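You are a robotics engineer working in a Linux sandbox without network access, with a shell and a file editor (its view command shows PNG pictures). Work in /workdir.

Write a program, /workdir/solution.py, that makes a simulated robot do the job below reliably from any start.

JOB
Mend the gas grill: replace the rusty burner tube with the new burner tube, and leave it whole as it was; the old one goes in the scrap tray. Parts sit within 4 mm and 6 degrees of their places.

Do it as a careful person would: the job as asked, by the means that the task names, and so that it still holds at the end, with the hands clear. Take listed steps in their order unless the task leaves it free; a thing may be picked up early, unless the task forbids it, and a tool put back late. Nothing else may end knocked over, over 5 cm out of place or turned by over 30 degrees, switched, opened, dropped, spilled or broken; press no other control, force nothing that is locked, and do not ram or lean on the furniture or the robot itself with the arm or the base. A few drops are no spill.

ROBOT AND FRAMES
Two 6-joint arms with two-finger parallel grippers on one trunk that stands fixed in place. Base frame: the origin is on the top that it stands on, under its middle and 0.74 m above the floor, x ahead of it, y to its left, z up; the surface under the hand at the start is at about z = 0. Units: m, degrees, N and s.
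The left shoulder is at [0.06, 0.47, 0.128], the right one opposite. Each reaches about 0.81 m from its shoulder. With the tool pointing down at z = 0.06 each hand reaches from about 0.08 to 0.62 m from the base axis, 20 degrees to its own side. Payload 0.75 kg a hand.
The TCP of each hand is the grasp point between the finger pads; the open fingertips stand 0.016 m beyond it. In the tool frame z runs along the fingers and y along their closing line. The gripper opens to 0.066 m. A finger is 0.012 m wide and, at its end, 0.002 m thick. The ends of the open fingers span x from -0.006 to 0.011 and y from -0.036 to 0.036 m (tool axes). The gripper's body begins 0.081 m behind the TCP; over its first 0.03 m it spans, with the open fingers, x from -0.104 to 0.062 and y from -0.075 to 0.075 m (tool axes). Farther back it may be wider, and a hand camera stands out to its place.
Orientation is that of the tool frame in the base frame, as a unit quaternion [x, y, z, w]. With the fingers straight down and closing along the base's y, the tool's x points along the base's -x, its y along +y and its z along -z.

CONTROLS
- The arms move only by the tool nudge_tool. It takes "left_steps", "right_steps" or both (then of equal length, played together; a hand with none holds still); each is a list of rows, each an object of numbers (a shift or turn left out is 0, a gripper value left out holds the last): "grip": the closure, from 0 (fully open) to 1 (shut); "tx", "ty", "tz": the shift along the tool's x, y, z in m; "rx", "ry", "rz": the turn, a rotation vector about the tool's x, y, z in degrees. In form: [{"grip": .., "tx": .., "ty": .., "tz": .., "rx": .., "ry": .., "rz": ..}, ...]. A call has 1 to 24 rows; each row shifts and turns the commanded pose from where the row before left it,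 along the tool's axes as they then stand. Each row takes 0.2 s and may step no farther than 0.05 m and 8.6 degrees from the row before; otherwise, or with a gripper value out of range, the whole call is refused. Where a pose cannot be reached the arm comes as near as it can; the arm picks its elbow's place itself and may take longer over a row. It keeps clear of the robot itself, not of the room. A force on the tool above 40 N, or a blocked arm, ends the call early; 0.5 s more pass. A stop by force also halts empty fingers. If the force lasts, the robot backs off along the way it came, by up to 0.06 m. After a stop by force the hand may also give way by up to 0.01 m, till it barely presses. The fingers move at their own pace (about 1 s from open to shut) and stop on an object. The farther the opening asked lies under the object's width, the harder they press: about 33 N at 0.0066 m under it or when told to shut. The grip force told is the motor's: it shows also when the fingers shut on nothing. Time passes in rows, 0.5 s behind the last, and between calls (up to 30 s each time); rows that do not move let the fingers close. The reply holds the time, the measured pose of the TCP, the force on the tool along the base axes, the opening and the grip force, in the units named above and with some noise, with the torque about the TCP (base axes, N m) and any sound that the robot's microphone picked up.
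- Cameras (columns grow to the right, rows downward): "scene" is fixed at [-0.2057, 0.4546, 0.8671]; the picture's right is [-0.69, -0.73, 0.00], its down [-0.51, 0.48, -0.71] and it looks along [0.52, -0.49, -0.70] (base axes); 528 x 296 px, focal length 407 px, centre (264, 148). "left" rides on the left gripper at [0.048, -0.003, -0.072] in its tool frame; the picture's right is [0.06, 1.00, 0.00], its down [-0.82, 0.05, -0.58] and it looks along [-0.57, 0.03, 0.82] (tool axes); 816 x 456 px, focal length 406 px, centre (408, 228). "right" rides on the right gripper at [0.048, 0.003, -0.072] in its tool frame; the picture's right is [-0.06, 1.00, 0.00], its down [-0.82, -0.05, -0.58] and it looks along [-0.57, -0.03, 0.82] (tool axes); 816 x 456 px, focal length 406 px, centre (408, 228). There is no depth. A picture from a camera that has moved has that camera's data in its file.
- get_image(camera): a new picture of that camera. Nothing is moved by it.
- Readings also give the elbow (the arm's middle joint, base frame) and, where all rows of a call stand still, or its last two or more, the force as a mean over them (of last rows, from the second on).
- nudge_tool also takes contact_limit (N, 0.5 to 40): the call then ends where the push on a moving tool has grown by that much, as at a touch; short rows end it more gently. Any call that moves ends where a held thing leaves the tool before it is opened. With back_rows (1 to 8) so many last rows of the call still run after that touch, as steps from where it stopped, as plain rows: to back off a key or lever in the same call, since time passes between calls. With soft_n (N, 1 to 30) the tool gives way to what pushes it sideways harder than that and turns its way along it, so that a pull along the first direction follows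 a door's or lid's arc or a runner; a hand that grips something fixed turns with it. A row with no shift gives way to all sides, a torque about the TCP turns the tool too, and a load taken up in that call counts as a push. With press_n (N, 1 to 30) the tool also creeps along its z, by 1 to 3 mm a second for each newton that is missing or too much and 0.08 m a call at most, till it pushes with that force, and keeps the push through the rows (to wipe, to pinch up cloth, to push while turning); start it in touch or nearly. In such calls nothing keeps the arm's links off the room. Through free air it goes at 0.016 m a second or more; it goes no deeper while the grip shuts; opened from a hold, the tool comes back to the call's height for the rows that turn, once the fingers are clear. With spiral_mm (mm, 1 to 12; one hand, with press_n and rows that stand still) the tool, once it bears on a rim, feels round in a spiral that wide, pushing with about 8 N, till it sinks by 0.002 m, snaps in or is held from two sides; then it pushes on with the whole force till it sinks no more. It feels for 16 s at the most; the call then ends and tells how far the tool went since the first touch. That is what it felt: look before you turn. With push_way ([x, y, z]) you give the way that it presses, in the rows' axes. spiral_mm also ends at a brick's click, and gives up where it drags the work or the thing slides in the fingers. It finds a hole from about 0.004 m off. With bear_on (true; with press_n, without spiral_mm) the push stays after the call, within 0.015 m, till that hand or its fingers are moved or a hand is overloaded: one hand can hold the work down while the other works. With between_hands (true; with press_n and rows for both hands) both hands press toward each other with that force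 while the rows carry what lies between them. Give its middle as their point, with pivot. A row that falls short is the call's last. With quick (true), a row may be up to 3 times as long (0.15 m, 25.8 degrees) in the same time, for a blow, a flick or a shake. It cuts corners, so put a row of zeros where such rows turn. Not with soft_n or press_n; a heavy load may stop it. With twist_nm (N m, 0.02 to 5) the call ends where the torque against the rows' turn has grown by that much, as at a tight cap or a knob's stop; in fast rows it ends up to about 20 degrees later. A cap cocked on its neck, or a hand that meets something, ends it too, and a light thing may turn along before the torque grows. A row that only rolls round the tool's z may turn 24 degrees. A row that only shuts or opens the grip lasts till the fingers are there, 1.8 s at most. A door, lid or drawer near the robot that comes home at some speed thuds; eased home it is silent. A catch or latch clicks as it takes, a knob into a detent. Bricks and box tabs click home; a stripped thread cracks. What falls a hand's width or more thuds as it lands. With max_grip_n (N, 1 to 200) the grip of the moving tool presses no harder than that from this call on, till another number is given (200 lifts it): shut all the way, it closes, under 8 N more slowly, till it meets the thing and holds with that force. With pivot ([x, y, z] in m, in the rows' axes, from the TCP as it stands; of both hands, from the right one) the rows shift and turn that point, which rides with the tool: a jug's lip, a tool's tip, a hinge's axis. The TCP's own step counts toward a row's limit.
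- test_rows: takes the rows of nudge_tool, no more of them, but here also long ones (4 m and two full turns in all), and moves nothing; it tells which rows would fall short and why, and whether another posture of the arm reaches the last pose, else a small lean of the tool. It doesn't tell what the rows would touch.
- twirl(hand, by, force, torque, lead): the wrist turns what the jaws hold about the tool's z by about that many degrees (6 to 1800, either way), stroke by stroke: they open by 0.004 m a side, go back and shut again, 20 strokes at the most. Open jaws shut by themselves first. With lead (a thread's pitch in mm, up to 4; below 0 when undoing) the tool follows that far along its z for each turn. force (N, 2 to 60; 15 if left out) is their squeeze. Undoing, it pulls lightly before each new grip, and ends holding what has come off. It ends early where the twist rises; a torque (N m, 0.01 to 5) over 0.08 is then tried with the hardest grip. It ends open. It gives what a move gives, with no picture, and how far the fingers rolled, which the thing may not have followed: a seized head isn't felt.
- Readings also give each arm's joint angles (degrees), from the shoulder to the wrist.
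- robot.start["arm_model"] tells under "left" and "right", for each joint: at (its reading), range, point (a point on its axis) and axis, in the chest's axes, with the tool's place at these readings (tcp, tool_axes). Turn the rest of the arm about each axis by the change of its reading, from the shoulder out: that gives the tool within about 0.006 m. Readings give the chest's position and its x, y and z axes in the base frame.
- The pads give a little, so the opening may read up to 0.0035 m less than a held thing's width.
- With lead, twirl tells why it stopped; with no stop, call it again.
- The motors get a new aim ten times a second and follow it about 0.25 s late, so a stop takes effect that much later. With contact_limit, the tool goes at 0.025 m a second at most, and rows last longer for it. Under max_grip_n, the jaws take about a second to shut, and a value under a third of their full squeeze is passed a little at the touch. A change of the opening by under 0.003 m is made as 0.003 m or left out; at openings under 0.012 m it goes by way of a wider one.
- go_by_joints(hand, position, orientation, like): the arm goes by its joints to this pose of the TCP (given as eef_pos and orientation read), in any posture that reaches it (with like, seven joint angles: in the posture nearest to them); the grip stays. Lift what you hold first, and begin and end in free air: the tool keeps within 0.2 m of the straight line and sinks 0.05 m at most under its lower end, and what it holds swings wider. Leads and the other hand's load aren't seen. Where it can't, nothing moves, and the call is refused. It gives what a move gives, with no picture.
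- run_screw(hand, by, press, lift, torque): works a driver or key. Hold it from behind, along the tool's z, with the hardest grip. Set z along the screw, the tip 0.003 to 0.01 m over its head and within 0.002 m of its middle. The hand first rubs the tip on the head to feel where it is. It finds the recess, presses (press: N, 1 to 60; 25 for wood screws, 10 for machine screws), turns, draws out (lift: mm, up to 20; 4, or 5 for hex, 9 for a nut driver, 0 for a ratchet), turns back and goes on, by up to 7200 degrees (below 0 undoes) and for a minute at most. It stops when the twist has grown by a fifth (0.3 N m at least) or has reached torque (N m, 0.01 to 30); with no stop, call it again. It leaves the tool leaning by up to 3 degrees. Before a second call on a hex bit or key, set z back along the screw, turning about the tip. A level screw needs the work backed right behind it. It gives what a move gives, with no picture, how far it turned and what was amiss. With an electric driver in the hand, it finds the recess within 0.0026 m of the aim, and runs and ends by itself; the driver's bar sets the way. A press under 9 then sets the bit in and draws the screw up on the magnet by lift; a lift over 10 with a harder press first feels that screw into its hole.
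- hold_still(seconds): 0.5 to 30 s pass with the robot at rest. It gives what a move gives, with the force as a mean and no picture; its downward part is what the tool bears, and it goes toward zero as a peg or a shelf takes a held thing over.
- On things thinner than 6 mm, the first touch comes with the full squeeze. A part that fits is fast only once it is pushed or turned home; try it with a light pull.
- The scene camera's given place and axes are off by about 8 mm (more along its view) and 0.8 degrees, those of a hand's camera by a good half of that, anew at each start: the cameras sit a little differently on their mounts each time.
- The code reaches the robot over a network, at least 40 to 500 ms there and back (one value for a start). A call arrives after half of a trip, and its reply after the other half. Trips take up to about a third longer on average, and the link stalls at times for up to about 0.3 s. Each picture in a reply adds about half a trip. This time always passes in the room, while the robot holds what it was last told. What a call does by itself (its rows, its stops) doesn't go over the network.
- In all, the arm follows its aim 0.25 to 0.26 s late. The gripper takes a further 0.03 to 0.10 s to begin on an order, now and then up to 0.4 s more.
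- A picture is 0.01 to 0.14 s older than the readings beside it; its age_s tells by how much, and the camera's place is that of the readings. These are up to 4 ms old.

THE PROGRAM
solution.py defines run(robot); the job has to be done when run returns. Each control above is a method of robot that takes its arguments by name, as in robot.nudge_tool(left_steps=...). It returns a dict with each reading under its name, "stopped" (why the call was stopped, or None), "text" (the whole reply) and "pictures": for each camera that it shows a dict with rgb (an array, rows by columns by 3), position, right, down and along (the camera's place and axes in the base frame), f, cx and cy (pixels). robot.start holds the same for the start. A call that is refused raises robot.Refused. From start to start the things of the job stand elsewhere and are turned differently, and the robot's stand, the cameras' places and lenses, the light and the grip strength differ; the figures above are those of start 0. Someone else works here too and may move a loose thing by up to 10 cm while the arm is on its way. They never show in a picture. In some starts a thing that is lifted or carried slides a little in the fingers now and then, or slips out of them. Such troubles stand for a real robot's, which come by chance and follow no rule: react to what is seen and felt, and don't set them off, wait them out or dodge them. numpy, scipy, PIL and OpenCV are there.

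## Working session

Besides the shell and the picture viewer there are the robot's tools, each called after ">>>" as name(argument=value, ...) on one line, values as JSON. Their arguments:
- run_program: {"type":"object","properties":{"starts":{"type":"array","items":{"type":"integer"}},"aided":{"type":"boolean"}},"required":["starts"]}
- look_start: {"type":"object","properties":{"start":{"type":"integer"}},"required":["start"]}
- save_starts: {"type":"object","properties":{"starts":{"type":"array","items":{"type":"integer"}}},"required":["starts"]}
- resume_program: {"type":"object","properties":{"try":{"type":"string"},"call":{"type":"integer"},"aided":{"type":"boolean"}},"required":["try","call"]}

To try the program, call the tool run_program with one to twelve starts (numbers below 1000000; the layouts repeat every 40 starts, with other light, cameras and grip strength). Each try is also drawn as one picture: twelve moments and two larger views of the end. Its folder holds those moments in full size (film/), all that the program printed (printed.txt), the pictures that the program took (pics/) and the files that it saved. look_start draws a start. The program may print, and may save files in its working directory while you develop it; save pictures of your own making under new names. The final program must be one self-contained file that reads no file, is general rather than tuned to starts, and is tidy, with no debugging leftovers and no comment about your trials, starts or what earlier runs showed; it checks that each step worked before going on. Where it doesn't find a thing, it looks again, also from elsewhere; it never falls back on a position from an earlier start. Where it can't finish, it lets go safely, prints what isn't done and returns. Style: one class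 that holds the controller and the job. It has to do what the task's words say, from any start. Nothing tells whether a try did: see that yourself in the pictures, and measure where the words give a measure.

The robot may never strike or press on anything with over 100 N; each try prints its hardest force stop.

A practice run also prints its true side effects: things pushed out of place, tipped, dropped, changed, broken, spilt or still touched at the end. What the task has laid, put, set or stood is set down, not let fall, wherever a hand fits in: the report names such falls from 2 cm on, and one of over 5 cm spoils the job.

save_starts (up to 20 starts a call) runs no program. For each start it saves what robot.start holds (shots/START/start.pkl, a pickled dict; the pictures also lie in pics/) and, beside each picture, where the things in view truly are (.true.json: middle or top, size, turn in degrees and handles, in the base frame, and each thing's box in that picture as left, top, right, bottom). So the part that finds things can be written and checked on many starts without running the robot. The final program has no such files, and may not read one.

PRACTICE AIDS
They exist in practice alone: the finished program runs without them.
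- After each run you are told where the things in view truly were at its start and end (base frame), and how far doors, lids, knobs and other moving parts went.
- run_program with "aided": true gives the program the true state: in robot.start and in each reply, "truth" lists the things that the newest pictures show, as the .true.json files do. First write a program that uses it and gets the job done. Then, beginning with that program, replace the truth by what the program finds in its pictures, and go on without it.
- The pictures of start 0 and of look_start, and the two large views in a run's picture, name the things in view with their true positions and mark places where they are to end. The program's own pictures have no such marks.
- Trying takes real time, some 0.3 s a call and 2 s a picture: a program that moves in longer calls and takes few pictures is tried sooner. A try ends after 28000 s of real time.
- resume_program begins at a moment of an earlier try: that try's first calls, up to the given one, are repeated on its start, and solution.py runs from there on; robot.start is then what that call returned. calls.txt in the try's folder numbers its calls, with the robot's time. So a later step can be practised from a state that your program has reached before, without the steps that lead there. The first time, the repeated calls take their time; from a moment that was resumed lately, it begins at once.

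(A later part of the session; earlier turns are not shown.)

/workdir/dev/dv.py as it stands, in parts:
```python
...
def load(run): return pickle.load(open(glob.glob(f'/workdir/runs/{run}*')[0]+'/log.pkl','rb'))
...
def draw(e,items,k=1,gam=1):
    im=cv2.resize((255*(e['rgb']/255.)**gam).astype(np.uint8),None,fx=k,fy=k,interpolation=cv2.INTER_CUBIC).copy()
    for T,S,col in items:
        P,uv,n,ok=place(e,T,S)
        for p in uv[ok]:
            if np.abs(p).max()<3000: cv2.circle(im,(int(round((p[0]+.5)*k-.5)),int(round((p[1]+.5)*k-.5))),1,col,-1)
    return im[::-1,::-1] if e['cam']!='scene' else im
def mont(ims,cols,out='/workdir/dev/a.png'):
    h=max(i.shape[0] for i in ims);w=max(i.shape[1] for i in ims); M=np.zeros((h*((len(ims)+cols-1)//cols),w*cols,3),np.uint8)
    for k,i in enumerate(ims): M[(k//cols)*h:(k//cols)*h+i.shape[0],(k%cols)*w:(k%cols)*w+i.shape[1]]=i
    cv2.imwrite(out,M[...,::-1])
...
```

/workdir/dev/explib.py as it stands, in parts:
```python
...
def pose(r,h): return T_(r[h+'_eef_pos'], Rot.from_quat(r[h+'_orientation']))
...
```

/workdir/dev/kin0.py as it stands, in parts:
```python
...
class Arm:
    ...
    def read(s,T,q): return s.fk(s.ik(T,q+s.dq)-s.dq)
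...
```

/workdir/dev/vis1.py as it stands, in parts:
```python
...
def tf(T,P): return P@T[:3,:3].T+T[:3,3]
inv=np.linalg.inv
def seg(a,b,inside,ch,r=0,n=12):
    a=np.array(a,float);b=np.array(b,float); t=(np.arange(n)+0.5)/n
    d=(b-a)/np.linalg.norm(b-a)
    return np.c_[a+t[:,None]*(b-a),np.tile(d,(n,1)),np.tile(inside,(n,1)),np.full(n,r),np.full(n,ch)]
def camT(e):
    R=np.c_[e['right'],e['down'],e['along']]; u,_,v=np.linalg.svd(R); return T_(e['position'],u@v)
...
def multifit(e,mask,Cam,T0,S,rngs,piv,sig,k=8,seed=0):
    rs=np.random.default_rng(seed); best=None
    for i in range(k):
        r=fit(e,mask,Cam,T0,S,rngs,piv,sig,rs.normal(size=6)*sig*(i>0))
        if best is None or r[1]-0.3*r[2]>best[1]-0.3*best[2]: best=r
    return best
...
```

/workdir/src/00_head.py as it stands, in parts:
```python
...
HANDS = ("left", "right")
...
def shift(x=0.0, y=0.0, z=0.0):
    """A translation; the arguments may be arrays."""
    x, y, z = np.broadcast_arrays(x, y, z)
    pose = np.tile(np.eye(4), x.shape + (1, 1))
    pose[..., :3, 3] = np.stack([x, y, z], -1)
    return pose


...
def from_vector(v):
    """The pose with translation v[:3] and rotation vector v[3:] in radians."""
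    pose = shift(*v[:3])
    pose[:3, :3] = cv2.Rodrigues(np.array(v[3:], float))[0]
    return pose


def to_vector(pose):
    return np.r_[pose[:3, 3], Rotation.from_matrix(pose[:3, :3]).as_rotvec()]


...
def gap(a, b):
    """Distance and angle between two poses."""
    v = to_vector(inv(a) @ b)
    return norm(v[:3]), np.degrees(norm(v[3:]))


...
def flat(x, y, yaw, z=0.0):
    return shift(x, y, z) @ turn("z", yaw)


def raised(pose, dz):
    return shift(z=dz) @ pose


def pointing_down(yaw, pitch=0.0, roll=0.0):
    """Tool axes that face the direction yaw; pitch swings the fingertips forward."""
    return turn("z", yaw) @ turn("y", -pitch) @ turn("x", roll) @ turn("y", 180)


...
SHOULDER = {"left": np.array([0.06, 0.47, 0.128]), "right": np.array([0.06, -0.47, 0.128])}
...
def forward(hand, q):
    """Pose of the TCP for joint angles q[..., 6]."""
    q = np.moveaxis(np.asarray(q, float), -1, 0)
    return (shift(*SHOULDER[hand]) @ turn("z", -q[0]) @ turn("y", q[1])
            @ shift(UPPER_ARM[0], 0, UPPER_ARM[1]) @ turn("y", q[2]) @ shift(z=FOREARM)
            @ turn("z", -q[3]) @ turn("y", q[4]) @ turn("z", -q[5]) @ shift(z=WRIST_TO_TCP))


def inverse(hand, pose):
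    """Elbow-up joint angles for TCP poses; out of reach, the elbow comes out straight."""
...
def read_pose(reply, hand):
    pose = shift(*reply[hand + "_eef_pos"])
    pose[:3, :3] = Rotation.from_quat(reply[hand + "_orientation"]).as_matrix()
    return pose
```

```bash
cd /workdir; cat runs/011*/printed.txt
```

```text
r 0.35 1 1
 settle [ 1.0 -0.8 -0.4  0.1] [-0.4  0.3  0.2  0.0] [-0.1  0.3  0.2  0.1] [-0.6  0.4  0.2  0.2] [-0.5  0.2  0.1  0.2]
 down [ 0.8 -0.6  0.3  0.2] [ 0.4 -0.4  0.2  0.2] [-0.5  0.4 -1.0  0.3] [ 0.3 -0.5  0.7  0.3] [-0.1  0.4  0.1  0.2] [-1.1  0.0  0.2  0.2]
 side [-0.1 -1.1 -0.8  0.4] [1.4 0.7 0.1 0.6] [-1.1 -0.3 -0.5  0.4] [ 0.1  0.8 -0.4  0.2]
 side [-1.2  0.6 -0.2  0.3] [-0.2 -0.2  0.1  0.3] [ 0.4 -0.4  1.2  0.2] [ 1.9 -0.5  0.8  0.6]
 side [ 0.9  0.2 -0.4  0.4] [-0.7  0.0  0.3  0.4] [-1.5  0.3 -0.6  0.7] [ 1.0 -0.2 -0.5  0.3]
 up [-1.7  0.7 -0.8  0.4] [ 0.5 -0.3 -1.1  0.3] [ 0.6 -0.4  0.7  0.3] [ 1.0 -0.3  0.3  0.3] [-2.2  0.9 -0.6  0.2]
r 0.54 1 1
 settle [ 1.6  1.1 -6.8  0.5] [-1.2 -0.4  0.2  0.4] [ 1.6  0.7 -1.1  0.4] [-0.1 -0.7  1.4  0.0] [-0.6  1.4 -1.7  0.2]
 down [ 0.4 -1.1  3.5  0.4] [-1.2  1.6 -1.4  0.4] [ 1.0 -0.6  3.7  0.3] [ 0.2 -0.0 -1.9  0.2] [-0.9  0.5  0.0  0.0] [1.0 0.4 5.5 0.3]
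 side [ 0.7 -0.4  0.6  0.5] [-0.3 -0.3 -1.2  0.3] [ 0.2 -0.3 -1.4  0.1] [-1.5 -0.5 -2.8  0.5]
 side [ 0.8  1.0 -3.5  0.2] [-0.5 -0.7  0.9  0.5] [-0.7 -0.1 -2.4  0.0] [ 0.4 -0.6  3.7  0.1]
 side [ 0.1 -0.3 -2.7  0.0] [0.8 0.3 1.7 0.2] [-1.0  0.6 -1.7  0.5] [0.8 0.6 3.5 0.2]
 up [ 0.4 -0.4 -2.0  0.3] [-0.4  0.2 -0.7  0.2] [-1.1 -0.3  0.9  0.2] [0.0 0.8 2.1 0.3] [ 0.3 -0.2  2.8  0.4]
r 0.54 1 2
 settle [-0.3  0.5 -3.0  0.5] [-0.0 -1.2  0.4  0.2] [-0.5  0.8  0.8  0.2] [-1.0 -0.2  0.9  0.3] [ 0.2 -0.3  1.3  0.2]
 down [-0.0  0.5 -0.9  0.5] [ 0.3  0.3 -1.4  0.4] [1.3 0.1 4.1 0.3] [0.5 0.1 0.7 0.1] [-0.1 -0.0  1.0  0.1] [-1.1  0.4  0.6  0.1]
 side [ 0.6  1.0 -4.6  0.5] [-0.5 -0.4 -1.8  0.2] [-0.5 -0.5  0.4  0.2] [-0.2 -0.2  0.2  0.1]
 side [ 0.2 -0.4  0.5  0.5] [-0.4  0.4  3.6  0.2] [-0.4 -0.7  0.2  0.3] [0.3 0.4 1.8 0.1]
 side [2.2 1.0 0.2 0.5] [-1.2 -0.8 -2.0  0.3] [0.9 1.5 0.2 0.3] [ 0.2 -1.8 -1.1  0.1]
 up [-0.2  0.2 -0.9  0.5] [-1.1 -0.5 -2.4  0.2] [ 0.8  0.4 -0.3  0.2] [ 0.8 -0.0  1.4  0.2] [-1.7 -0.3 -1.2  0.6]
r 0.54 0.5 1
 settle [-0.5 -0.5  1.1  0.4] [-0.3 -0.3 -0.3  0.3] [ 0.4  0.5 -0.9  0.1] [ 1.4  1.2 -2.3  0.3] [-0.2  0.2 -2.4  0.4]
 down [ 0.9 -0.1 -0.3  0.2] [-0.7  1.3 -6.4  0.5] [-0.5 -0.5  0.6  0.3] [ 0.3 -1.2  6.9  0.7] [0.3 0.2 6.6 0.6] [-0.8 -0.0 -1.1  0.3]
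 side [-1.4 -0.2 -1.3  0.3] [ 1.3 -0.3  0.5  0.1] [-0.2 -0.5 -4.2  0.3] [ 1.3  1.1 -1.9  0.2]
 side [-0.4 -0.3 -3.8  0.4] [-1.7 -0.2 -1.0  0.3] [-0.2 -0.3  2.5  0.2] [ 1.5 -0.3  2.4  0.6]
 side [-0.5  0.7  0.2  0.4] [ 0.7  0.1 -1.5  0.4] [-0.2  0.2 -1.2  0.2] [ 0.1 -0.2 -0.8  0.1]
 up [-1.8  0.3  0.1  0.5] [1.7 0.2 1.4 0.4] [-0.3 -0.1 -1.0  0.3] [-1.9 -0.2 -3.8  0.6] [ 0.3 -0.3  0.2  0.0]
```

View /workdir/dev/a.png

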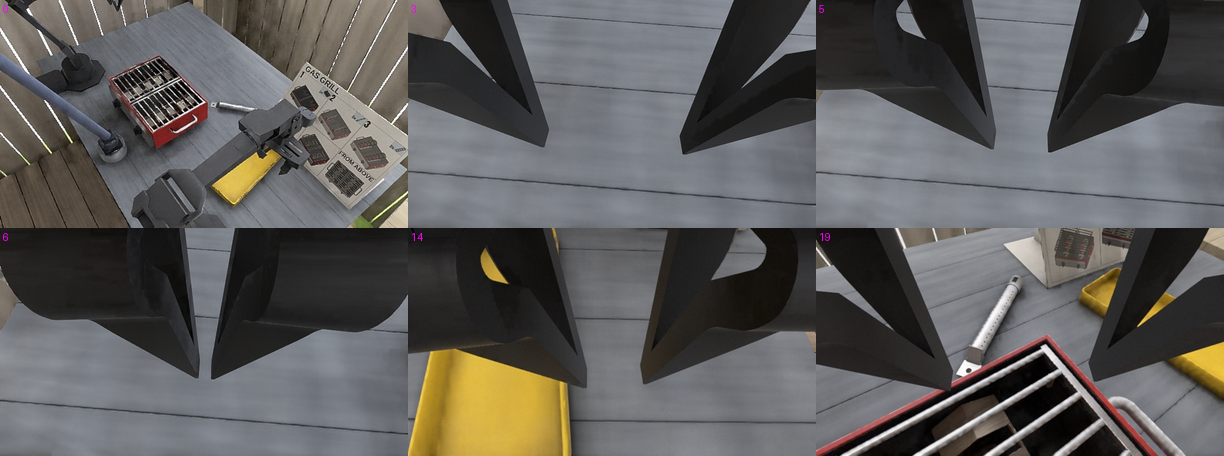

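```bash
cd /workdir; cat dev/e5.py; head -70 runs/009*/printed.txt | cut -c1-170; tail -5 runs/011*/calls.txt | cut -c1-600
```

```text
def run(robot):
    import io,contextlib
    x=Y(robot); x.setup('left',[0]*6,np.eye(4)); arm=x.arm; h='left'
    out=[]
    def rec(tag):
        qc=arm.ik(x.cmd[h],x.q()); qm=arm.ik(pose(x.r,h),x.q())
        out.append((tag,x.r['t'],qc,qm,x.cmd[h].copy(),pose(x.r,h),x.r[h+'_ft_force']))
        print(tag,x.r['t'],'cmd z %.1f'%(x.cmd[h][2,3]*1e3),'dq',np.round(qm-qc,2),'e',np.round((pose(x.r,h)[:3,3]-x.cmd[h][:3,3])*1e3,1),x.r[h+'_ft_force'])
    def mv(p,tag,step=0.03):
        with contextlib.redirect_stdout(io.StringIO()): x.move(h,T_(p,down(0)),step=step)
        rec(tag)
    def hold(t):
        x.r=robot.hold_still(seconds=t); rec('hold')
    np.set_printoptions(suppress=True,linewidth=200)
    p=np.array([0.53,0.55,0.25]); mv(p,'go'); p[2]=0.10; mv(p,'down')
    for t in (0.5,1,2,4,8): hold(t)
    for i in range(10): p[2]-=0.002; mv(p,'d2')
    for i in range(14): p[2]+=0.002; mv(p,'u2')
    for t in (0.5,1,2,4,8): hold(t)
    p[2]+=0.05; mv(p,'u50')
    for t in (0.5,1,2,4,8): hold(t)
    for i in range(8): p[0]-=0.001; mv(p,'x-1')
    for i in range(10): p[0]+=0.001; mv(p,'x+1')
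    for i in range(8): p[1]-=0.001; mv(p,'y-1')
    for i in range(10): p[1]+=0.001; mv(p,'y+1')
    for t in (2,8): hold(t)
    pickle.dump(out,open('out.pkl','wb'))
go 3.4 cmd z 250.0 dq [-0.49 -0.06  0.76  0.86 -0.09  0.2 ] e [-1.6  0.9 -3.3] [-5.1, -0.6, -2.7]
down 5.0 cmd z 100.0 dq [-0.38  0.12 -0.47  0.93  0.51 -0.25] e [0.4 0.1 1.4] [0.7, 0.1, 0.9]
hold 6.1 cmd z 100.0 dq [-0.33  0.24 -0.44  0.95  0.24 -0.21] e [ 1.2 -0.3  0.2] [0.3, -0.3, 1.2]
hold 7.7 cmd z 100.0 dq [-0.3   0.3  -0.43  0.93  0.29 -0.17] e [ 1.  -0.5 -0.3] [0.1, -0.5, 0.4]
hold 10.3 cmd z 100.0 dq [-0.29  0.33 -0.35  0.91  0.3  -0.16] e [ 0.6 -0.6 -0.9] [1.3, 0.2, 0.7]
hold 14.8 cmd z 100.0 dq [-0.31  0.4  -0.29  1.01  0.3  -0.2 ] e [ 0.3 -0.8 -1.8] [-0.2, 0.2, 0.2]
hold 23.4 cmd z 100.0 dq [-0.28  0.47 -0.17  0.99  0.22 -0.18] e [ 0. -1. -3.] [-0.4, -0.1, 1.0]
d2 24.2 cmd z 98.0 dq [-0.3   0.39 -0.29  1.01  0.3  -0.2 ] e [ 0.3 -0.9 -1.8] [2.0, -0.2, 1.0]
d2 25.0 cmd z 96.0 dq [-0.3   0.27 -0.43  1.03  0.45 -0.21] e [ 0.5 -0.9  0. ] [1.7, 1.2, 1.7]
d2 25.8 cmd z 94.0 dq [-0.27  0.27 -0.68  1.05  0.58 -0.18] e [ 1.3 -1.1  1.2] [-0.2, 0.1, 0.4]
d2 26.6 cmd z 92.0 dq [-0.27  0.16 -0.47  1.05  0.49 -0.19] e [ 0.7 -1.2  1.1] [0.7, 0.2, 1.5]
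d2 27.4 cmd z 90.0 dq [-0.27  0.27 -0.68  1.05  0.58 -0.2 ] e [ 1.3 -1.1  1.2] [0.9, 0.1, 1.8]
d2 28.2 cmd z 88.0 dq [-0.28  0.16 -0.46  1.05  0.48 -0.22] e [ 0.7 -1.1  1. ] [-0.2, -0.1, 1.9]
d2 29.0 cmd z 86.0 dq [-0.28  0.11 -0.48  1.08  0.43 -0.23] e [ 1.  -1.1  1.5] [1.9, 0.2, 0.5]
d2 29.8 cmd z 84.0 dq [-0.28  0.03 -0.36  1.08  0.39 -0.23] e [ 0.6 -1.2  1.6] [0.2, 0.3, 2.1]
d2 30.6 cmd z 82.0 dq [-0.28 -0.01 -0.42  1.08  0.49 -0.24] e [ 0.6 -1.2  2.2] [0.1, 1.2, 1.1]
d2 31.4 cmd z 80.0 dq [-0.26  0.13 -0.54  1.06  0.58 -0.21] e [ 0.8 -1.3  1.6] [0.5, -0.3, 1.2]
u2 32.2 cmd z 82.0 dq [-0.26  0.26 -0.31  1.06  0.22 -0.21] e [ 0.8 -1.3 -0.6] [-1.9, -0.4, 0.0]
u2 33.0 cmd z 84.0 dq [-0.25  0.44 -0.12  1.02  0.09 -0.2 ] e [ 0.2 -1.3 -3. ] [-0.8, -0.4, 0.0]
u2 33.8 cmd z 86.0 dq [-0.28  0.46  0.17  1.09  0.01 -0.25] e [-1.  -1.5 -4.7] [-2.1, -0.8, -0.8]
u2 34.8 cmd z 88.0 dq [-0.26  0.63  0.17  1.05  0.07 -0.32] e [-1.3 -1.6 -6.1] [-2.7, -0.2, -1.4]
u2 35.6 cmd z 90.0 dq [-0.24  0.75  0.02  1.05  0.11 -0.29] e [-0.7 -1.7 -6.3] [-1.7, -1.1, -0.6]
u2 36.4 cmd z 92.0 dq [-0.25  0.85  0.21  1.01  0.04 -0.29] e [-1.5 -1.6 -8.1] [-2.3, -0.3, -1.1]
u2 37.2 cmd z 94.0 dq [-0.28  0.98  0.03  1.1   0.22 -0.34] e [-1.3 -1.6 -8.3] [-2.7, -0.2, -1.0]
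u2 38.0 cmd z 96.0 dq [-0.22  1.11  0.08  0.94  0.24 -0.23] e [-1.7 -1.7 -9.6] [-2.2, -0.4, -1.5]
u2 38.8 cmd z 98.0 dq [-0.26  1.11  0.3   1.06  0.05 -0.3 ] e [ -2.   -1.8 -10.7] [-1.6, -0.5, -1.8]
u2 39.6 cmd z 100.0 dq [-0.25  1.2   0.45  1.04 -0.08 -0.28] e [ -2.3  -1.9 -12.2] [0.5, -0.4, -1.5]
u2 40.4 cmd z 102.0 dq [-0.24  1.28  0.59  1.02 -0.19 -0.27] e [ -2.6  -1.9 -13.6] [-0.5, 0.1, -1.7]
u2 41.2 cmd z 104.0 dq [-0.21  1.35  0.29  0.92 -0.1  -0.2 ] e [ -1.5  -1.7 -12.7] [-0.1, -0.3, -0.9]
u2 42.0 cmd z 106.0 dq [-0.25  1.5   0.23  0.99  0.07 -0.26] e [ -1.8  -1.6 -13.6] [-0.5, -0.4, -1.3]
u2 42.8 cmd z 108.0 dq [-0.24  1.59  0.4   0.97 -0.08 -0.24] e [ -2.1  -1.7 -15.2] [-0.8, 0.6, -2.3]
hold 43.9 cmd z 108.0 dq [-0.24  1.55  0.32  0.97  0.03 -0.24] e [ -2.1  -1.7 -14.5] [0.8, 0.3, -1.6]
hold 45.5 cmd z 108.0 dq [-0.23  1.48  0.31  0.99  0.01 -0.23] e [ -1.9  -1.8 -13.8] [1.8, 0.0, -1.0]
hold 48.0 cmd z 108.0 dq [-0.24  1.4   0.28  1.01  0.   -0.24] e [ -1.7  -1.8 -13. ] [0.2, 0.4, -1.3]
hold 52.6 cmd z 108.0 dq [-0.22  1.33  0.07  0.92  0.15 -0.09] e [ -1.2  -1.5 -11.4] [-0.6, 0.3, -1.1]
hold 61.2 cmd z 108.0 dq [-0.17  1.2  -0.09  0.84  0.19 -0.13] e [-0.5 -1.6 -9.5] [0.4, 0.0, -1.3]
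u50 62.2 cmd z 158.0 dq [-0.25  1.62  0.71  0.91 -0.2  -0.1 ] e [ -1.3  -1.3 -17.1] [0.5, 0.7, -1.7]
hold 63.3 cmd z 158.0 dq [-0.19  1.55  0.62  0.8  -0.06 -0.14] e [ -1.4  -1.5 -16.1] [0.9, 0.5, -1.2]
hold 64.9 cmd z 158.0 dq [-0.19  1.48  0.68  0.82 -0.16 -0.15] e [ -1.3  -1.5 -15.8] [1.4, 1.1, -0.8]
hold 67.5 cmd z 158.0 dq [-0.18  1.43  0.55  0.84 -0.09 -0.14] e [ -1.   -1.6 -14.7] [0.6, 0.8, -1.3]
hold 72.1 cmd z 158.0 dq [-0.22  1.39  0.29  0.86  0.1  -0.17] e [ -0.7  -1.3 -13. ] [1.8, -0.4, -0.7]
hold 80.7 cmd z 158.0 dq [-0.16  1.08  0.39  0.8  -0.06 -0.11] e [ -0.6  -1.6 -11. ] [0.5, 0.6, -1.0]
x-1 81.5 cmd z 158.0 dq [-0.14  1.3   0.03  0.8   0.09 -0.09] e [  0.4  -1.6 -10.9] [0.8, 1.0, -1.0]
x-1 82.3 cmd z 158.0 dq [-0.12  1.51 -0.33  0.8   0.24 -0.07] e [  1.4  -1.6 -10.8] [3.4, 1.2, -0.2]
x-1 83.1 cmd z 158.0 dq [-0.14  1.67 -0.4   0.88  0.39 -0.1 ] e [  1.2  -1.7 -11.7] [5.8, 1.4, 0.2]
x-1 83.9 cmd z 158.0 dq [-0.16  1.66 -0.3   0.86  0.42 -0.11] e [  0.7  -1.6 -12.1] [5.2, 1.4, 1.0]
x-1 84.7 cmd z 158.0 dq [-0.11  1.76 -0.41  0.84  0.54 -0.07] e [  0.8  -1.9 -12.3] [5.6, 1.1, 0.7]
x-1 85.5 cmd z 158.0 dq [-0.08  1.66 -0.46  0.86  0.58 -0.04] e [  0.9  -2.2 -11.2] [5.1, 0.2, 1.0]
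x-1 86.2 cmd z 158.0 dq [-0.06  1.78 -0.65  0.84  0.76 -0.01] e [  1.1  -2.3 -11.2] [6.0, 0.4, 1.1]
x-1 87.0 cmd z 158.0 dq [-0.05  1.69 -0.55  0.86  0.64 -0.01] e [  1.1  -2.4 -10.9] [5.1, 1.2, 0.1]
x+1 87.8 cmd z 158.0 dq [-0.03  1.42 -0.15  0.77  0.38  0.02] e [  0.3  -2.4 -10.8] [3.2, 0.1, 0.1]
x+1 88.7 cmd z 158.0 dq [-0.06  1.22  0.11  0.77  0.31 -0.01] e [ -0.6  -2.3 -10.6] [-2.5, 0.0, -1.3]
x+1 89.5 cmd z 158.0 dq [-0.11  0.94  0.23  0.82  0.14 -0.06] e [-0.6 -2.1 -8.9] [-1.3, -0.6, -1.5]
x+1 90.2 cmd z 158.0 dq [-0.11  0.83  0.19  0.84  0.17 -0.06] e [-0.6 -2.2 -7.8] [-3.3, -0.6, -1.2]
x+1 91.0 cmd z 158.0 dq [-0.15  0.58  0.17  0.79  0.08 -0.1 ] e [-0.4 -1.6 -5.7] [-3.4, 0.5, -1.7]
x+1 91.8 cmd z 158.0 dq [-0.15  0.43  0.19  0.79  0.22 -0.09] e [-1.  -1.7 -4.5] [-4.2, -0.5, -1.4]
x+1 92.6 cmd z 158.0 dq [-0.18  0.2   0.34  0.83  0.07 -0.13] e [-1.2 -1.6 -3.4] [-4.6, -1.5, -0.9]
x+1 93.4 cmd z 158.0 dq [-0.21  0.15  0.3   0.85  0.04 -0.15] e [-1.  -1.4 -2.8] [-4.5, -0.8, -1.7]
x+1 94.2 cmd z 158.0 dq [-0.25  0.21  0.22  0.85  0.06 -0.19] e [-0.8 -1.  -2.9] [-3.9, -0.8, -1.9]
x+1 95.0 cmd z 158.0 dq [-0.25  0.31  0.13  0.85  0.06 -0.19] e [-0.4 -0.9 -3.2] [-4.7, -1.5, -2.1]
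y-1 95.8 cmd z 158.0 dq [-0.36  0.38  0.03  0.85  0.09 -0.07] e [-0.2  0.  -3.3] [-3.9, -0.4, -0.1]
y-1 96.6 cmd z 158.0 dq [-0.33  0.42  0.    0.85  0.07 -0.16] e [ 0.  -0.2 -3.5] [-1.6, 0.2, 0.1]
y-1 97.4 cmd z 158.0 dq [-0.27  0.47 -0.06  0.74  0.06 -0.08] e [ 0.3 -0.3 -3.6] [-2.2, -1.1, -1.3]
y-1 98.2 cmd z 158.0 dq [-0.32  0.41  0.01  0.74  0.04 -0.14] e [ 0.   0.1 -3.5] [-0.8, -0.7, 0.6]
y-1 99.1 cmd z 158.0 dq [-0.3   0.48 -0.09  0.74  0.08 -0.12] e [ 0.3  0.  -3.5] [-1.5, -0.6, 0.0]
y-1 99.9 cmd z 158.0 dq [-0.2   0.58 -0.23  0.72  0.23 -0.01] e [ 0.5 -0.8 -3.6] [1.1, 0.3, 1.2]
y-1 100.9 cmd z 158.0 dq [-0.23  0.65 -0.35  0.72  0.28 -0.04] e [ 0.8 -0.5 -3.6] [1.1, -0.3, 0.4]
y-1 101.7 cmd z 158.0 dq [-0.16  0.61 -0.27  0.72  0.23 -0.09] e [ 0.7 -1.1 -3.7] [1.1, 0.3, 0.9]
y+1 102.5 cmd z 158.0 dq [-0.03  0.58 -0.19  0.72  0.19  0.04] e [ 0.7 -2.2 -3.8] [0.4, -0.5, 0.6]
y+1 103.3 cmd z 158.0 dq [ 0.09  0.54 -0.14  0.72  0.17  0.16] e [ 0.7 -3.2 -3.8] [0.5, 0.0, -0.2]
119 205.4 s nudge_tool
120 207.0 s nudge_tool
121 208.7 s nudge_tool
122 210.2 s nudge_tool
123 211.9 s nudge_tool
```

```bash
cd /workdir; cat > dev/e8.py <<'E'
import pickle
BAND=np.array([0.25,0.7,0.4,0.15,0.25,0.2])
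SIGN={'left':np.ones(6),'right':np.array([-1,1,1,-1,1,-1])}
class X:
    def __init__(s,robot):
        s.robot=robot; s.r=robot.start; s.log=[]; s.mode='kf'
        s.x={h:np.c_[np.zeros(6),BAND] for h in HANDS}; s.P={h:np.array([np.diag([b*b,(0.4*b)**2]) for b in BAND]) for h in HANDS}
    def q(s,h): return np.array(s.r[h+'_joint angles'])[[0,1,3,4,5,6]]*SIGN[h]
    def send(s,h,aims):
        T=forward(h,np.array(aims)); rows=[]
        for a,b in zip(T,T[1:]):
            v=to_vector(inv(a)@b); v[3:]=np.degrees(v[3:]); rows.append(dict(zip(('tx','ty','tz','rx','ry','rz'),map(float,v))))
        for k in range(0,len(rows),24):
            s.r=s.robot.nudge_tool(**{h+'_steps':rows[k:k+24]})
            if s.r['stopped'] or 'short' in s.r['text']: print(s.r['text'])
    def follow(s,h,path):
        q=s.q(h); lead,band=s.x[h].T.copy(); side=np.zeros(6); aims=[q+lead]; last=q.copy()
        for p in path:
            mv=np.abs(p-last)>0.07
            side=np.where(mv,np.sign(p-last),side); last=np.where(mv,p,last)
            aims.append(p+side*band)
        if s.mode=='dither':
            aims+=[path[-1]+(-1)**k*a*band*np.array([1,1,-1,1,1,1]) for k,a in enumerate(np.linspace(1.6,0.5,10))]+[path[-1]]
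            s.send(h,aims); s.x[h][:,0]=0; s.log.append((s.mode,q,np.array(aims),s.q(h))); return
        edge=aims[-1]
        if s.mode=='kf': aims+=[edge,edge,path[-1]]
        else: aims+=[edge]
        s.send(h,aims); q1=s.q(h); s.log.append((s.mode,q,np.array(aims),q1))
        for j in range(6):
            x=s.x[h][j]; P=s.P[h][j]; x[0]=edge[j]-q1[j]; P[0,0]+=(0.02*np.abs(q1-q).max())**2+0.03**2
            moved=side[j]*(q1[j]-q[j])>0.15 or side[j]*x[0]>x[1]
            if side[j] and moved:
                H=np.array([1,-side[j]]); K=P@H/(H@P@H+0.08**2); x-=K*(H@x); P-=np.outer(K,H@P); P[1,1]+=0.01**2
            x[0]+=aims[-1][j]-edge[j]; x[1]=np.clip(x[1],0.3*BAND[j],1.6*BAND[j])
    def swing(s,h,q):
        q0=s.q(h); n=int(np.ceil(np.abs(q-q0).max()/2.5))+1; t=np.sin(np.arange(1,n+1)/n*np.pi/2)**2
        s.follow(h,q0+np.outer(t,q-q0))
    def line(s,h,T,step=0.004):
        A=forward(h,s.q(h)); v=to_vector(inv(A)@T); n=max(2,int(np.ceil(max(norm(v[:3])/step,np.degrees(norm(v[3:]))/3))))
        s.follow(h,inverse(h,np.array([A@from_vector(v*k/n) for k in range(1,n+1)])))
        M=read_pose(s.r,h); return np.r_[(M[:3,3]-T[:3,3])*1e3,gap(M,T)[1]]
def run(robot):
    np.set_printoptions(suppress=True,precision=1,linewidth=220,floatmode='fixed')
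    x=X(robot); rs=np.random.default_rng(0)
    def at(h,az,r,z,pitch=0,yaw=0): return flat(*SHOULDER[h][:2],az)@shift(r,0,z)@pointing_down(yaw,pitch)
    for h in HANDS:
        x.swing(h,np.r_[x.q(h)[0],inverse(h,at(h,0,0.24,0.28))[1:]]); x.swing(h,inverse(h,at(h,0,0.24,0.28)))
    h='left'
    for r,x.mode in((0.54,'kf'),(0.54,'edge'),(0.54,'dither'),(0.45,'kf'),(0.45,'edge'),(0.45,'dither')):
        T=at(h,-5,r,0.15,0,40); x.swing(h,inverse(h,T)); print('r',r,x.mode)
        print(' settle',*[x.line(h,T) for i in range(4)])
        print(' down',*[x.line(h,raised(T,-0.012*i)) for i in range(1,7)])
        T=raised(T,-0.072)
        for j in range(3):
            T=shift(*rs.normal(size=2)*0.002)@T; print(' side',*[x.line(h,T) for i in range(3)])
        print(' up',*[x.line(h,raised(T,0.008*i)) for i in range(1,5)],x.x[h][:,1]*10)
    pickle.dump(x.log,open('log.pkl','wb'))
E
cat src/00_head.py dev/e8.py > solution.py
```

```text
(no output)
```

>>> run_program(starts=[3])

```text
start 3: the program ran to its end; ended at 356 s after 153 calls; force stops 0; side effects: none; picture: runs/012_start3/film.png
truly, at the start (base frame, m): gas grill middle [0.227, 0.067, 0.064], turned -89.0 degrees; burner tube middle [0.248, 0.151, 0.058], turned -89.0 degrees; heat shield middle [0.244, 0.151, 0.088], turned -89.0 degrees; grill grate middle [0.244, 0.151, 0.116], turned -89.0 degrees; burner tube middle [0.505, -0.117, 0.013], turned 39.0 degrees; heat shield middle [0.247, -0.017, 0.088], turned -89.0 degrees; grill grate middle [0.247, -0.017, 0.116], turned -89.0 degrees; rusty burner tube middle [0.251, -0.017, 0.058], turned -89.0 degrees; scrap tray top [0.351, -0.357, 0.004], turned 99.0 degrees; scrap tray middle [0.351, -0.357, 0.014], turned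 99.0 degrees
truly, at the end (base frame, m): gas grill middle [0.227, 0.067, 0.064], turned -89.0 degrees; burner tube middle [0.248, 0.151, 0.058], turned -89.0 degrees; heat shield middle [0.244, 0.151, 0.088], turned -89.0 degrees; grill grate middle [0.244, 0.151, 0.116], turned -89.0 degrees; burner tube middle [0.505, -0.117, 0.013], turned 39.0 degrees; heat shield middle [0.247, -0.017, 0.088], turned -89.0 degrees; grill grate middle [0.247, -0.017, 0.116], turned -89.0 degrees; rusty burner tube middle [0.251, -0.017, 0.058], turned -89.0 degrees; scrap tray top [0.351, -0.357, 0.004], turned 99.0 degrees; scrap tray middle [0.351, -0.357, 0.014], turned 99.0 degrees; leaflet middle [0.624, -0.461, 0.133], turned -91.0 degrees
0.1 -1.1  0.1  0.2] [-0.4  0.9  0.1  0.2] [ 1.3 -0.1  1.7  0.4]
 side [-0.5  0.2 -0.9  0.2] [0.9 0.3 5.0 0.4] [0.9 0.9 0.8 0.4]
 up [-0.1  0.5 -0.1  0.2] [-0.1  0.5 -0.3  0.4] [-0.1  0.2 -0.6  0.2] [-0.9  0.5 -0.1  0.2] [1.5 9.0 3.9 1.3 0.9 0.7]
r 0.54 dither
 settle [ 0.9 -0.3 -2.0  0.2] [-0.7 -0.2 -3.9  0.6] [-0.3  0.1  4.0  0.2] [-0.3 -0.4 -0.1  0.2]
 down [-0.1 -0.0  0.4  0.2] [ 0.1 -0.1 -3.5  0.2] [0.5 0.3 4.6 0.5] [0.1 0.5 1.0 0.1] [-2.1  0.3 -2.2  0.6] [ 3.7 -0.0  2.5  0.8]
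 side [-1.3  1.1 -0.4  0.3] [-1.4 -0.2 -0.8  0.4] [ 1.0 -0.6  4.5  0.4]
 side [ 1.1  1.1 -4.3  0.3] [-0.0  0.1  1.3  0.3] [-1.6 -0.2  1.9  0.2]
 side [ 2.1 -1.1  0.4  0.5] [-1.6 -0.4 -1.7  0.4] [-0.3 -0.1  0.7  0.1]
 up [-0.6  0.3 -0.3  0.2] [0.3 0.1 2.3 0.5] [ 0.2 -0.5 -2.8  0.2] [-0.3  0.1  2.3  0.2] [1.5 9.0 3.9 1.3 0.9 0.7]
r 0.45 kf
 settle [-0.1  0.2 -1.4  0.4] [0.7 0.3 0.8 0.4] [0.1 0.0 0.5 0.3] [-0.6  1.0 -1.3  0.3]
 down [-1.8  0.6 -0.8  0.3] [ 0.2  0.1 -1.6  0.3] [-1.0  0.2  0.5  0.2] [ 1.4  0.6 -1.3  0.2] [-0.2  0.2  0.2  0.3] [-0.4  0.5  0.2  0.0]
 side [1.7 0.4 1.3 0.3] [0.5 0.6 2.6 0.3] [-1.8  0.2  0.2  0.3]
 side [ 1.1 -0.5  1.5  0.3] [-0.1  0.5  1.6  0.2] [ 0.2 -0.5  1.4  0.3]
 side [-0.1 -1.4  1.6  0.2] [-0.1 -0.8 -1.2  0.1] [-0.0  0.3 -0.5  0.3]
 up [-0.3 -0.3 -0.3  0.1] [ 0.1 -0.3 -0.3  0.2] [-0.3 -0.0  0.6  0.2] [ 1.0 -0.2 -0.1  0.2] [1.6 8.2 3.3 1.2 1.0 0.7]
r 0.45 edge
 settle [ 0.4  0.5 -0.6  0.2] [-1.1  0.5 -0.7  0.4] [-0.3 -0.3  1.1  0.3] [ 0.4 -0.2  0.5  0.4]
 down [ 0.3  0.0 -0.3  0.2] [-0.3  0.0  0.1  0.2] [-0.1 -0.1  0.4  0.1] [-0.4  0.1  0.8  0.2] [ 0.4 -0.2  0.5  0.2] [0.3 0.0 0.7 0.3]
 side [-0.9 -0.1 -0.6  0.2] [-0.2 -0.3  0.4  0.2] [ 0.2 -0.3  0.6  0.2]
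 side [0.1 0.5 1.1 0.4] [-1.0  1.0 -1.6  0.5] [0.4 0.6 0.5 0.2]
 side [-1.0  0.2  0.2  0.2] [0.9 0.3 0.9 0.3] [0.4 0.5 0.5 0.1]
 up [ 0.9  0.8 -0.2  0.1] [ 0.3  0.4 -1.3  0.3] [-0.9  0.7 -0.3  0.2] [-0.3  0.7  0.4  0.2] [1.4 7.7 3.9 1.4 1.1 1.3]
r 0.45 dither
 settle [ 0.6 -0.9 -0.2  0.3] [-0.3  1.2 -0.8  0.2] [-0.4  0.7  0.8  0.2] [ 0.4 -0.7 -0.1  0.3]
 down [ 1.0 -0.4  1.1  0.2] [ 0.0  0.0 -1.1  0.1] [ 1.0 -0.5  0.9  0.4] [-1.3  0.6 -0.4  0.2] [1.4 0.4 1.2 0.3] [-0.7  0.4 -0.1  0.2]
 side [-1.0 -0.7  1.2  0.2] [ 0.1  0.1 -0.3  0.2] [1.3 1.3 1.0 0.3]
 side [-0.1 -0.1  0.5  0.3] [ 0.7  0.3 -0.2  0.2] [0.5 0.4 1.3 0.2]
 side [-1.5 -0.8 -0.5  0.4] [2.4 0.2 1.6 0.5] [-0.9 -0.7  0.2  0.3]
 up [-1.5 -0.1 -1.2  0.2] [2.1 0.9 1.6 0.6] [-0.6 -1.2  0.5  0.2] [-1.1 -0.2 -0.1  0.4] [1.4 7.7 3.9 1.4 1.1 1.3]
```

```bash
cd /workdir; head -24 runs/012*/printed.txt
```

```text
r 0.54 kf
 settle [ 0.3  1.8 -7.7  0.6] [-2.0 -0.3  4.2  0.2] [-0.9  0.4  2.6  0.2] [-0.3  0.3 -0.7  0.1]
 down [-0.3  0.4 -1.3  0.2] [-1.1  0.2  1.1  0.3] [0.3 0.1 5.2 0.5] [ 1.6  0.1 -1.2  0.1] [ 0.6 -0.1 -1.3  0.1] [0.6 0.4 1.3 0.2]
 side [-1.2  0.4 -1.4  0.4] [ 0.6 -0.1  0.7  0.2] [0.7 0.7 0.2 0.4]
 side [-1.7 -0.7  0.9  0.4] [0.2 0.5 0.6 0.2] [-0.8  0.3 -1.3  0.2]
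 side [ 2.0 -0.0  0.7  0.4] [ 0.8  1.2 -0.6  0.2] [-1.1 -0.8 -1.5  0.3]
 up [ 0.9  0.8 -1.0  0.2] [-1.5  1.0  0.5  0.1] [-1.0  0.6  1.3  0.1] [-0.1  0.4  1.1  0.1] [1.9 8.9 3.9 1.0 2.2 1.6]
r 0.54 edge
 settle [-0.0  0.7  3.2  0.6] [-0.6  0.4 -0.8  0.1] [ 0.9  0.7 -0.3  0.2] [ 1.6  0.2 -0.7  0.3]
 down [-0.1  0.4 -2.0  0.3] [0.5 0.6 2.3 0.1] [1.1 0.2 1.5 0.2] [-0.1  0.8 -0.2  0.3] [ 0.3  0.6 -0.5  0.2] [-0.4  0.2 -1.4  0.1]
 side [0.1 1.0 1.3 0.1] [-0.3 -1.1 -0.2  0.0] [ 0.1 -0.9 -0.3  0.3]
 side [ 0.1 -1.1  0.1  0.2] [-0.4  0.9  0.1  0.2] [ 1.3 -0.1  1.7  0.4]
 side [-0.5  0.2 -0.9  0.2] [0.9 0.3 5.0 0.4] [0.9 0.9 0.8 0.4]
 up [-0.1  0.5 -0.1  0.2] [-0.1  0.5 -0.3  0.4] [-0.1  0.2 -0.6  0.2] [-0.9  0.5 -0.1  0.2] [1.5 9.0 3.9 1.3 0.9 0.7]
r 0.54 dither
 settle [ 0.9 -0.3 -2.0  0.2] [-0.7 -0.2 -3.9  0.6] [-0.3  0.1  4.0  0.2] [-0.3 -0.4 -0.1  0.2]
 down [-0.1 -0.0  0.4  0.2] [ 0.1 -0.1 -3.5  0.2] [0.5 0.3 4.6 0.5] [0.1 0.5 1.0 0.1] [-2.1  0.3 -2.2  0.6] [ 3.7 -0.0  2.5  0.8]
 side [-1.3  1.1 -0.4  0.3] [-1.4 -0.2 -0.8  0.4] [ 1.0 -0.6  4.5  0.4]
 side [ 1.1  1.1 -4.3  0.3] [-0.0  0.1  1.3  0.3] [-1.6 -0.2  1.9  0.2]
 side [ 2.1 -1.1  0.4  0.5] [-1.6 -0.4 -1.7  0.4] [-0.3 -0.1  0.7  0.1]
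 up [-0.6  0.3 -0.3  0.2] [0.3 0.1 2.3 0.5] [ 0.2 -0.5 -2.8  0.2] [-0.3  0.1  2.3  0.2] [1.5 9.0 3.9 1.3 0.9 0.7]
r 0.45 kf
 settle [-0.1  0.2 -1.4  0.4] [0.7 0.3 0.8 0.4] [0.1 0.0 0.5 0.3] [-0.6  1.0 -1.3  0.3]
 down [-1.8  0.6 -0.8  0.3] [ 0.2  0.1 -1.6  0.3] [-1.0  0.2  0.5  0.2] [ 1.4  0.6 -1.3  0.2] [-0.2  0.2  0.2  0.3] [-0.4  0.5  0.2  0.0]
```

```bash
cd /workdir; cat > dev/an1.py <<'E'
import pickle,glob
exec(open('/workdir/src/00_head.py').read())
np.set_printoptions(suppress=True,precision=2,linewidth=220,floatmode='fixed')
log=pickle.load(open(glob.glob('/workdir/runs/012*')[0]+'/log.pkl','rb'))
log=[l for k,l in enumerate(log) if k not in(2,3)]
C=forward('left',log[0][2][0]); h='left'
for k,(m,q,aims,q1) in enumerate(log):
    T=forward(h,aims); C=C@inv(T[0])@T[-1]; qc=inverse(h,C)
    if 26<k<75: print(k,m,'moved',q1-q,'lag',q1-qc,(forward(h,q1)-C)[:3,3]*1e3)
E
python dev/an1.py; ls runs/012*; python - <<'E'
import glob
print(open(glob.glob('/workdir/runs/012*')[0]+'/calls.txt').read()[:300])
E
```

```text
27 edge moved [ 0.00 -0.80  0.70  0.00 -0.60  0.10] lag [-0.32  0.97  1.33  0.91 -0.71 -0.01] [ -0.68  -0.04 -16.10]
28 edge moved [ 0.00  0.40  0.00  0.00  0.30 -0.30] lag [-0.29 -0.69  1.78  0.90 -0.66 -0.15] [-3.09 -0.09 -2.79]
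29 edge moved [ 0.00  0.60 -1.20  0.00  0.50  0.30] lag [-0.29 -0.23  0.97  0.90 -0.34 -0.24] [-1.70 -0.20 -2.92]
30 edge moved [ 0.00  0.00  0.10  0.10 -0.20  0.00] lag [-0.31  1.55  0.00  1.01  0.03  0.05] [  0.60  -0.58 -14.64]
31 edge moved [ 0.00 -0.50  3.60 -0.10 -2.70 -0.30] lag [-0.30  1.61  0.31  1.00 -0.03 -0.23] [ -0.47  -0.67 -16.84]
32 edge moved [ 0.00 -0.20  1.70  0.00 -1.70  0.10] lag [-0.28  1.74 -0.56  0.90  0.68 -0.51] [ -0.42  -0.49 -13.55]
33 edge moved [ 0.00  0.00  2.40  0.00 -2.60  0.30] lag [-0.26  1.86 -0.87  0.90  0.72 -0.29] [  0.22  -0.75 -13.07]
34 edge moved [ 0.00 -0.10  2.80  0.00 -2.60  0.00] lag [-0.23  1.75 -0.50  0.90  0.51  0.05] [ -0.61  -0.87 -13.97]
35 edge moved [ 0.00  0.10  2.20  0.00 -2.50 -0.30] lag [-0.19 -0.15 -0.12  0.90  0.08 -0.14] [ 0.16 -1.39  2.01]
36 edge moved [-0.10  0.50  1.60  0.10 -1.80  0.00] lag [-0.27 -0.07 -0.04  1.00  0.10 -0.48] [-0.22 -0.94  0.78]
37 edge moved [-0.30  0.70 -1.70  0.00  1.10 -0.40] lag [-0.16  0.01  0.57  1.09  0.08 -0.40] [-2.75 -2.03 -3.04]
38 edge moved [ 0.30  0.00  0.20 -0.10 -0.30  0.30] lag [-0.39  1.82 -0.34  1.09  0.40 -0.50] [ -1.39   0.07 -15.49]
39 edge moved [ 0.00 -0.10  0.10  0.00 -0.20  0.30] lag [ 0.00  1.78 -0.29  0.98  0.25 -0.06] [ -1.31  -3.31 -15.39]
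40 edge moved [ 0.30 -0.40  0.70 -0.10 -0.30  0.30] lag [-0.27  1.69 -0.17  0.89  0.17 -0.05] [ -1.22  -0.45 -15.11]
41 edge moved [-0.20  0.00  0.10  0.00  0.10 -0.20] lag [-0.07 -0.14  0.92  0.78 -0.15 -0.11] [-3.28 -1.79 -3.52]
42 edge moved [ 0.00  0.00 -0.40  0.20 -0.10  0.00] lag [-0.24 -0.18  0.63  0.92 -0.09 -0.04] [-2.19 -0.72 -1.65]
43 edge moved [ 0.00 -0.30  1.10  0.00 -0.30 -0.40] lag [-0.26  1.65  0.09  1.18  0.08 -0.40] [ -2.06  -1.42 -16.07]
44 edge moved [ 0.00  0.00 -1.10 -0.10  0.80  0.40] lag [-0.26  0.72  0.01  1.13  0.46 -0.36] [-2.32 -1.28 -6.93]
45 edge moved [ 0.00  0.00  0.80 -0.10 -0.90  0.00] lag [-0.25  0.71 -0.22  0.91  0.05 -0.07] [ 0.07 -0.82 -5.60]
46 edge moved [ 0.00 -0.30 -0.90  0.00  1.50 -0.30] lag [-0.29  1.57  0.67  0.79 -0.04 -0.30] [ -3.38   0.26 -18.34]
47 edge moved [ 0.00  0.00 -1.40  0.10  1.50  0.50] lag [-0.30  1.70  0.55  0.83  0.03 -0.08] [ -2.95   0.19 -19.01]
48 edge moved [ 0.00 -0.10 -1.30  0.00  1.40 -0.40] lag [-0.31  1.78  0.52  0.96  0.02 -0.15] [ -2.56  -0.16 -19.66]
49 edge moved [ 0.00 -0.30 -1.00  0.00  1.40  0.00] lag [-0.33  1.63  0.88  0.96 -0.04 -0.23] [ -3.25   0.04 -20.05]
50 dither moved [ 0.00  0.30 -9.00 -0.20  8.00 -0.10] lag [-0.32  0.40  0.37  0.77 -0.11 -0.21] [-0.42  0.43 -5.75]
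51 dither moved [ 0.00  0.90 -0.50  0.30  0.30  0.10] lag [-0.32  0.91 -0.03  0.86 -0.02 -0.21] [ 0.52 -0.04 -8.45]
52 dither moved [ 0.00 -0.30  0.80  0.00 -0.10  0.00] lag [-0.32  1.12  0.37  0.96 -0.03 -0.21] [ -0.51  -0.26 -12.48]
53 dither moved [ 0.00 -0.40 -0.80 -0.10  0.40  0.10] lag [-0.33  0.93 -0.04  0.97  0.37 -0.11] [-0.70 -0.17 -8.62]
54 dither moved [ 0.10 -0.10  1.00 -0.10 -0.90  0.00] lag [-0.22  0.63  0.57  0.87 -0.15 -0.01] [-0.91 -0.82 -9.00]
55 dither moved [-0.10 -0.10  2.40  0.10 -2.10  0.00] lag [-0.20  0.65  0.54  0.86 -0.13  0.07] [-1.13 -0.97 -8.96]
56 dither moved [ 0.00  0.00  3.10  0.10 -2.90 -0.20] lag [-0.19  0.86  0.95  0.96 -0.55 -0.05] [ -1.37  -1.48 -13.11]
57 dither moved [ 0.00 -0.50  1.60 -0.20 -1.70  0.00] lag [-0.17  0.61  0.59  0.86 -0.35 -0.16] [-1.01 -1.29 -8.94]
58 dither moved [ 0.00  0.50  2.10  0.00 -2.10  0.10] lag [-0.15  0.76  0.24  0.76 -0.04 -0.18] [-1.15 -1.17 -8.45]
59 dither moved [ 0.00  0.20  2.60  0.20 -2.10  0.00] lag [-0.13  0.85  0.65  0.86  0.26 -0.19] [ -4.13  -1.43 -11.42]
60 dither moved [ 0.00  0.30  0.70 -0.10 -2.60  0.00] lag [-0.11  0.88  0.10  0.86 -0.03 -0.20] [-1.15 -1.82 -8.95]
61 dither moved [ 0.00 -1.30  2.90  0.00 -0.60  0.10] lag [-0.20  0.83  0.26  0.87  0.07 -0.21] [-2.10 -0.93 -9.13]
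62 dither moved [ 0.10  0.00  0.20  0.00 -0.10  0.30] lag [-0.19  0.77  0.63  0.87  0.06  0.10] [ -3.57  -0.89 -10.49]
63 dither moved [ 0.00  0.00 -1.00  0.00  0.50 -0.60] lag [-0.18  0.71  0.00  0.87  0.55 -0.19] [-2.57 -1.04 -6.69]
64 dither moved [ 0.10 -0.10  1.80  0.00 -1.40  0.50] lag [-0.25  1.13  0.12  0.87  0.11 -0.17] [ -1.91  -0.51 -11.16]
65 dither moved [ 0.00 -0.70  0.20  0.00  0.10  0.10] lag [-0.33  0.86  0.41  0.87 -0.22 -0.04] [ -1.63   0.19 -10.22]
66 dither moved [ 0.10  0.00 -0.20  0.00  0.70 -0.20] lag [-0.30  0.59  0.52  0.87  0.14 -0.11] [-3.14  0.04 -8.25]
67 dither moved [ 0.10  0.10  0.10  0.00 -1.00  0.20] lag [-0.24  0.68  0.26  0.88 -0.29 -0.06] [-0.72 -0.69 -7.74]
68 dither moved [ 0.00  0.00  0.50  0.00  0.50 -0.10] lag [-0.19  0.77  0.51  0.88 -0.23 -0.11] [-2.13 -1.05 -9.80]
69 dither moved [ 0.00 -0.10 -0.30  0.00  0.10 -0.10] lag [-0.14  0.76  0.46  0.87 -0.06 -0.26] [-2.47 -1.45 -9.44]
70 dither moved [-0.10 -0.20 -0.90  0.00  1.30  0.30] lag [-0.21  0.83  0.54  0.87  0.09 -0.10] [ -3.17  -0.82 -10.52]
71 dither moved [ 0.10 -0.70 -1.00 -0.10  1.00 -0.10] lag [-0.17  0.44  0.72  0.77 -0.11 -0.04] [-2.79 -0.84 -7.92]
72 dither moved [ 0.00  0.40 -1.20  0.20  1.30  0.10] lag [-0.13  0.64  0.91  0.87 -0.40  0.11] [ -2.58  -1.61 -10.76]
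73 dither moved [ 0.00 -0.60 -1.50 -0.20  1.80 -0.30] lag [-0.09  0.37  0.89  0.77 -0.31 -0.02] [-2.46 -1.58 -8.20]
74 kf moved [ -0.40 -19.50  24.50   0.10  -5.20  -0.40] lag [-0.15  0.21  0.54  0.77 -0.19 -0.36] [-1.60 -1.31 -4.49]
calls.txt
film
film.png
log.pkl
pics
printed.txt
solution.py
1 5.5 s nudge_tool
2 7.2 s nudge_tool
3 12.7 s nudge_tool
4 14.4 s nudge_tool
5 19.9 s nudge_tool
6 20.8 s nudge_tool
7 26.3 s nudge_tool
8 27.3 s nudge_tool
9 32.8 s nudge_tool
10 34.5 s nudge_tool
11 36.3 s nudge_tool
12 38.2 s nudge_tool
13 39.9 s nudge_tool
14 41.6 s nudge_tool
15 43.5 s nudge_t
```

```bash
cd /workdir/dev; cat > f6.py <<'E'
from dv import *
def fing(p,w):
    xb,xa,ya,xc,yc,xd,yd,yb=p; S=[]
    for s in(-1,1):
        B=[xb,s*(w/2+yb),0.016]; A=[xa,s*(w/2+yb),0.016]; A2=[xa,s*(w/2+ya),0.016]; C=[xc,s*(w/2+yc),-0.03]; D=[xd,s*(w/2+yd),-0.015]
        S+=[seg(B,C,[0,-s,0],0,n=20),seg(A,B,[0,-s,0],0,n=6),seg(A2,D,[1,0,0.3],0,n=20)]
    return np.vstack(S)
groups=[]
for s in(3,22,7):
    log=load(f'010_start{s}')
    for h in('left','right'):
        es=[e for e in log if e['cam']==h][1:5]; groups.append(es)
for s in range(40):
    st=pickle.load(open(f'../shots/{s}/start.pkl','rb'))
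    for h in('left','right'):
        e=dict(st['pictures'][h]); e['cam']=h; e['r']=st; groups.append([e])
# initial values by back-projection
e=load('008')[13]; X=inv(pose(e['r'],'left'))@camT(e)
def back(u,v,d): return tf(X,np.array([(815-u-407.5)/406.4*d,(455-v-227.5)/406.4*d,d]))
print(back(280,263,.1),back(195,0,.068),back(269,301,.094),back(0,205,.05))
p=np.array([-0.006,0.006,0.001,-0.025,0,0.013,0.012,0])
mask=np.zeros((456,816),np.uint8); G=[]
def op(e): return e['r'][e['cam']+'_opening']
sig=np.array([.003]*3+[.006]*3)
def mounts(p,rngs,k):
    out=[]
    for es in groups:
        e=es[0]; X=inv(pose(e['r'],e['cam']))@camT(e)
        T,a,b,v=multifit(e,mask,X,np.eye(4),fing(p,op(e)),rngs,X[:3,3],sig,k); out.append((X,v,a,b))
    return out
if __name__=='__main__':
  ims=[]
  for es in groups[:2]:
    for e in es[:3]:
        X=inv(pose(e['r'],e['cam']))@camT(e); ims.append(draw(e,[(inv(X),fing(p,op(e)),(0,255,0))],0.5))
  mont(ims,3)
E
python f6.py
```

```text
[-0.00217391  0.03052985  0.01527286] [-0.02176764  0.0359289  -0.03781936] [0.0080596  0.03059836 0.01512053] [ 0.01823892  0.04820036 -0.03221843]
```

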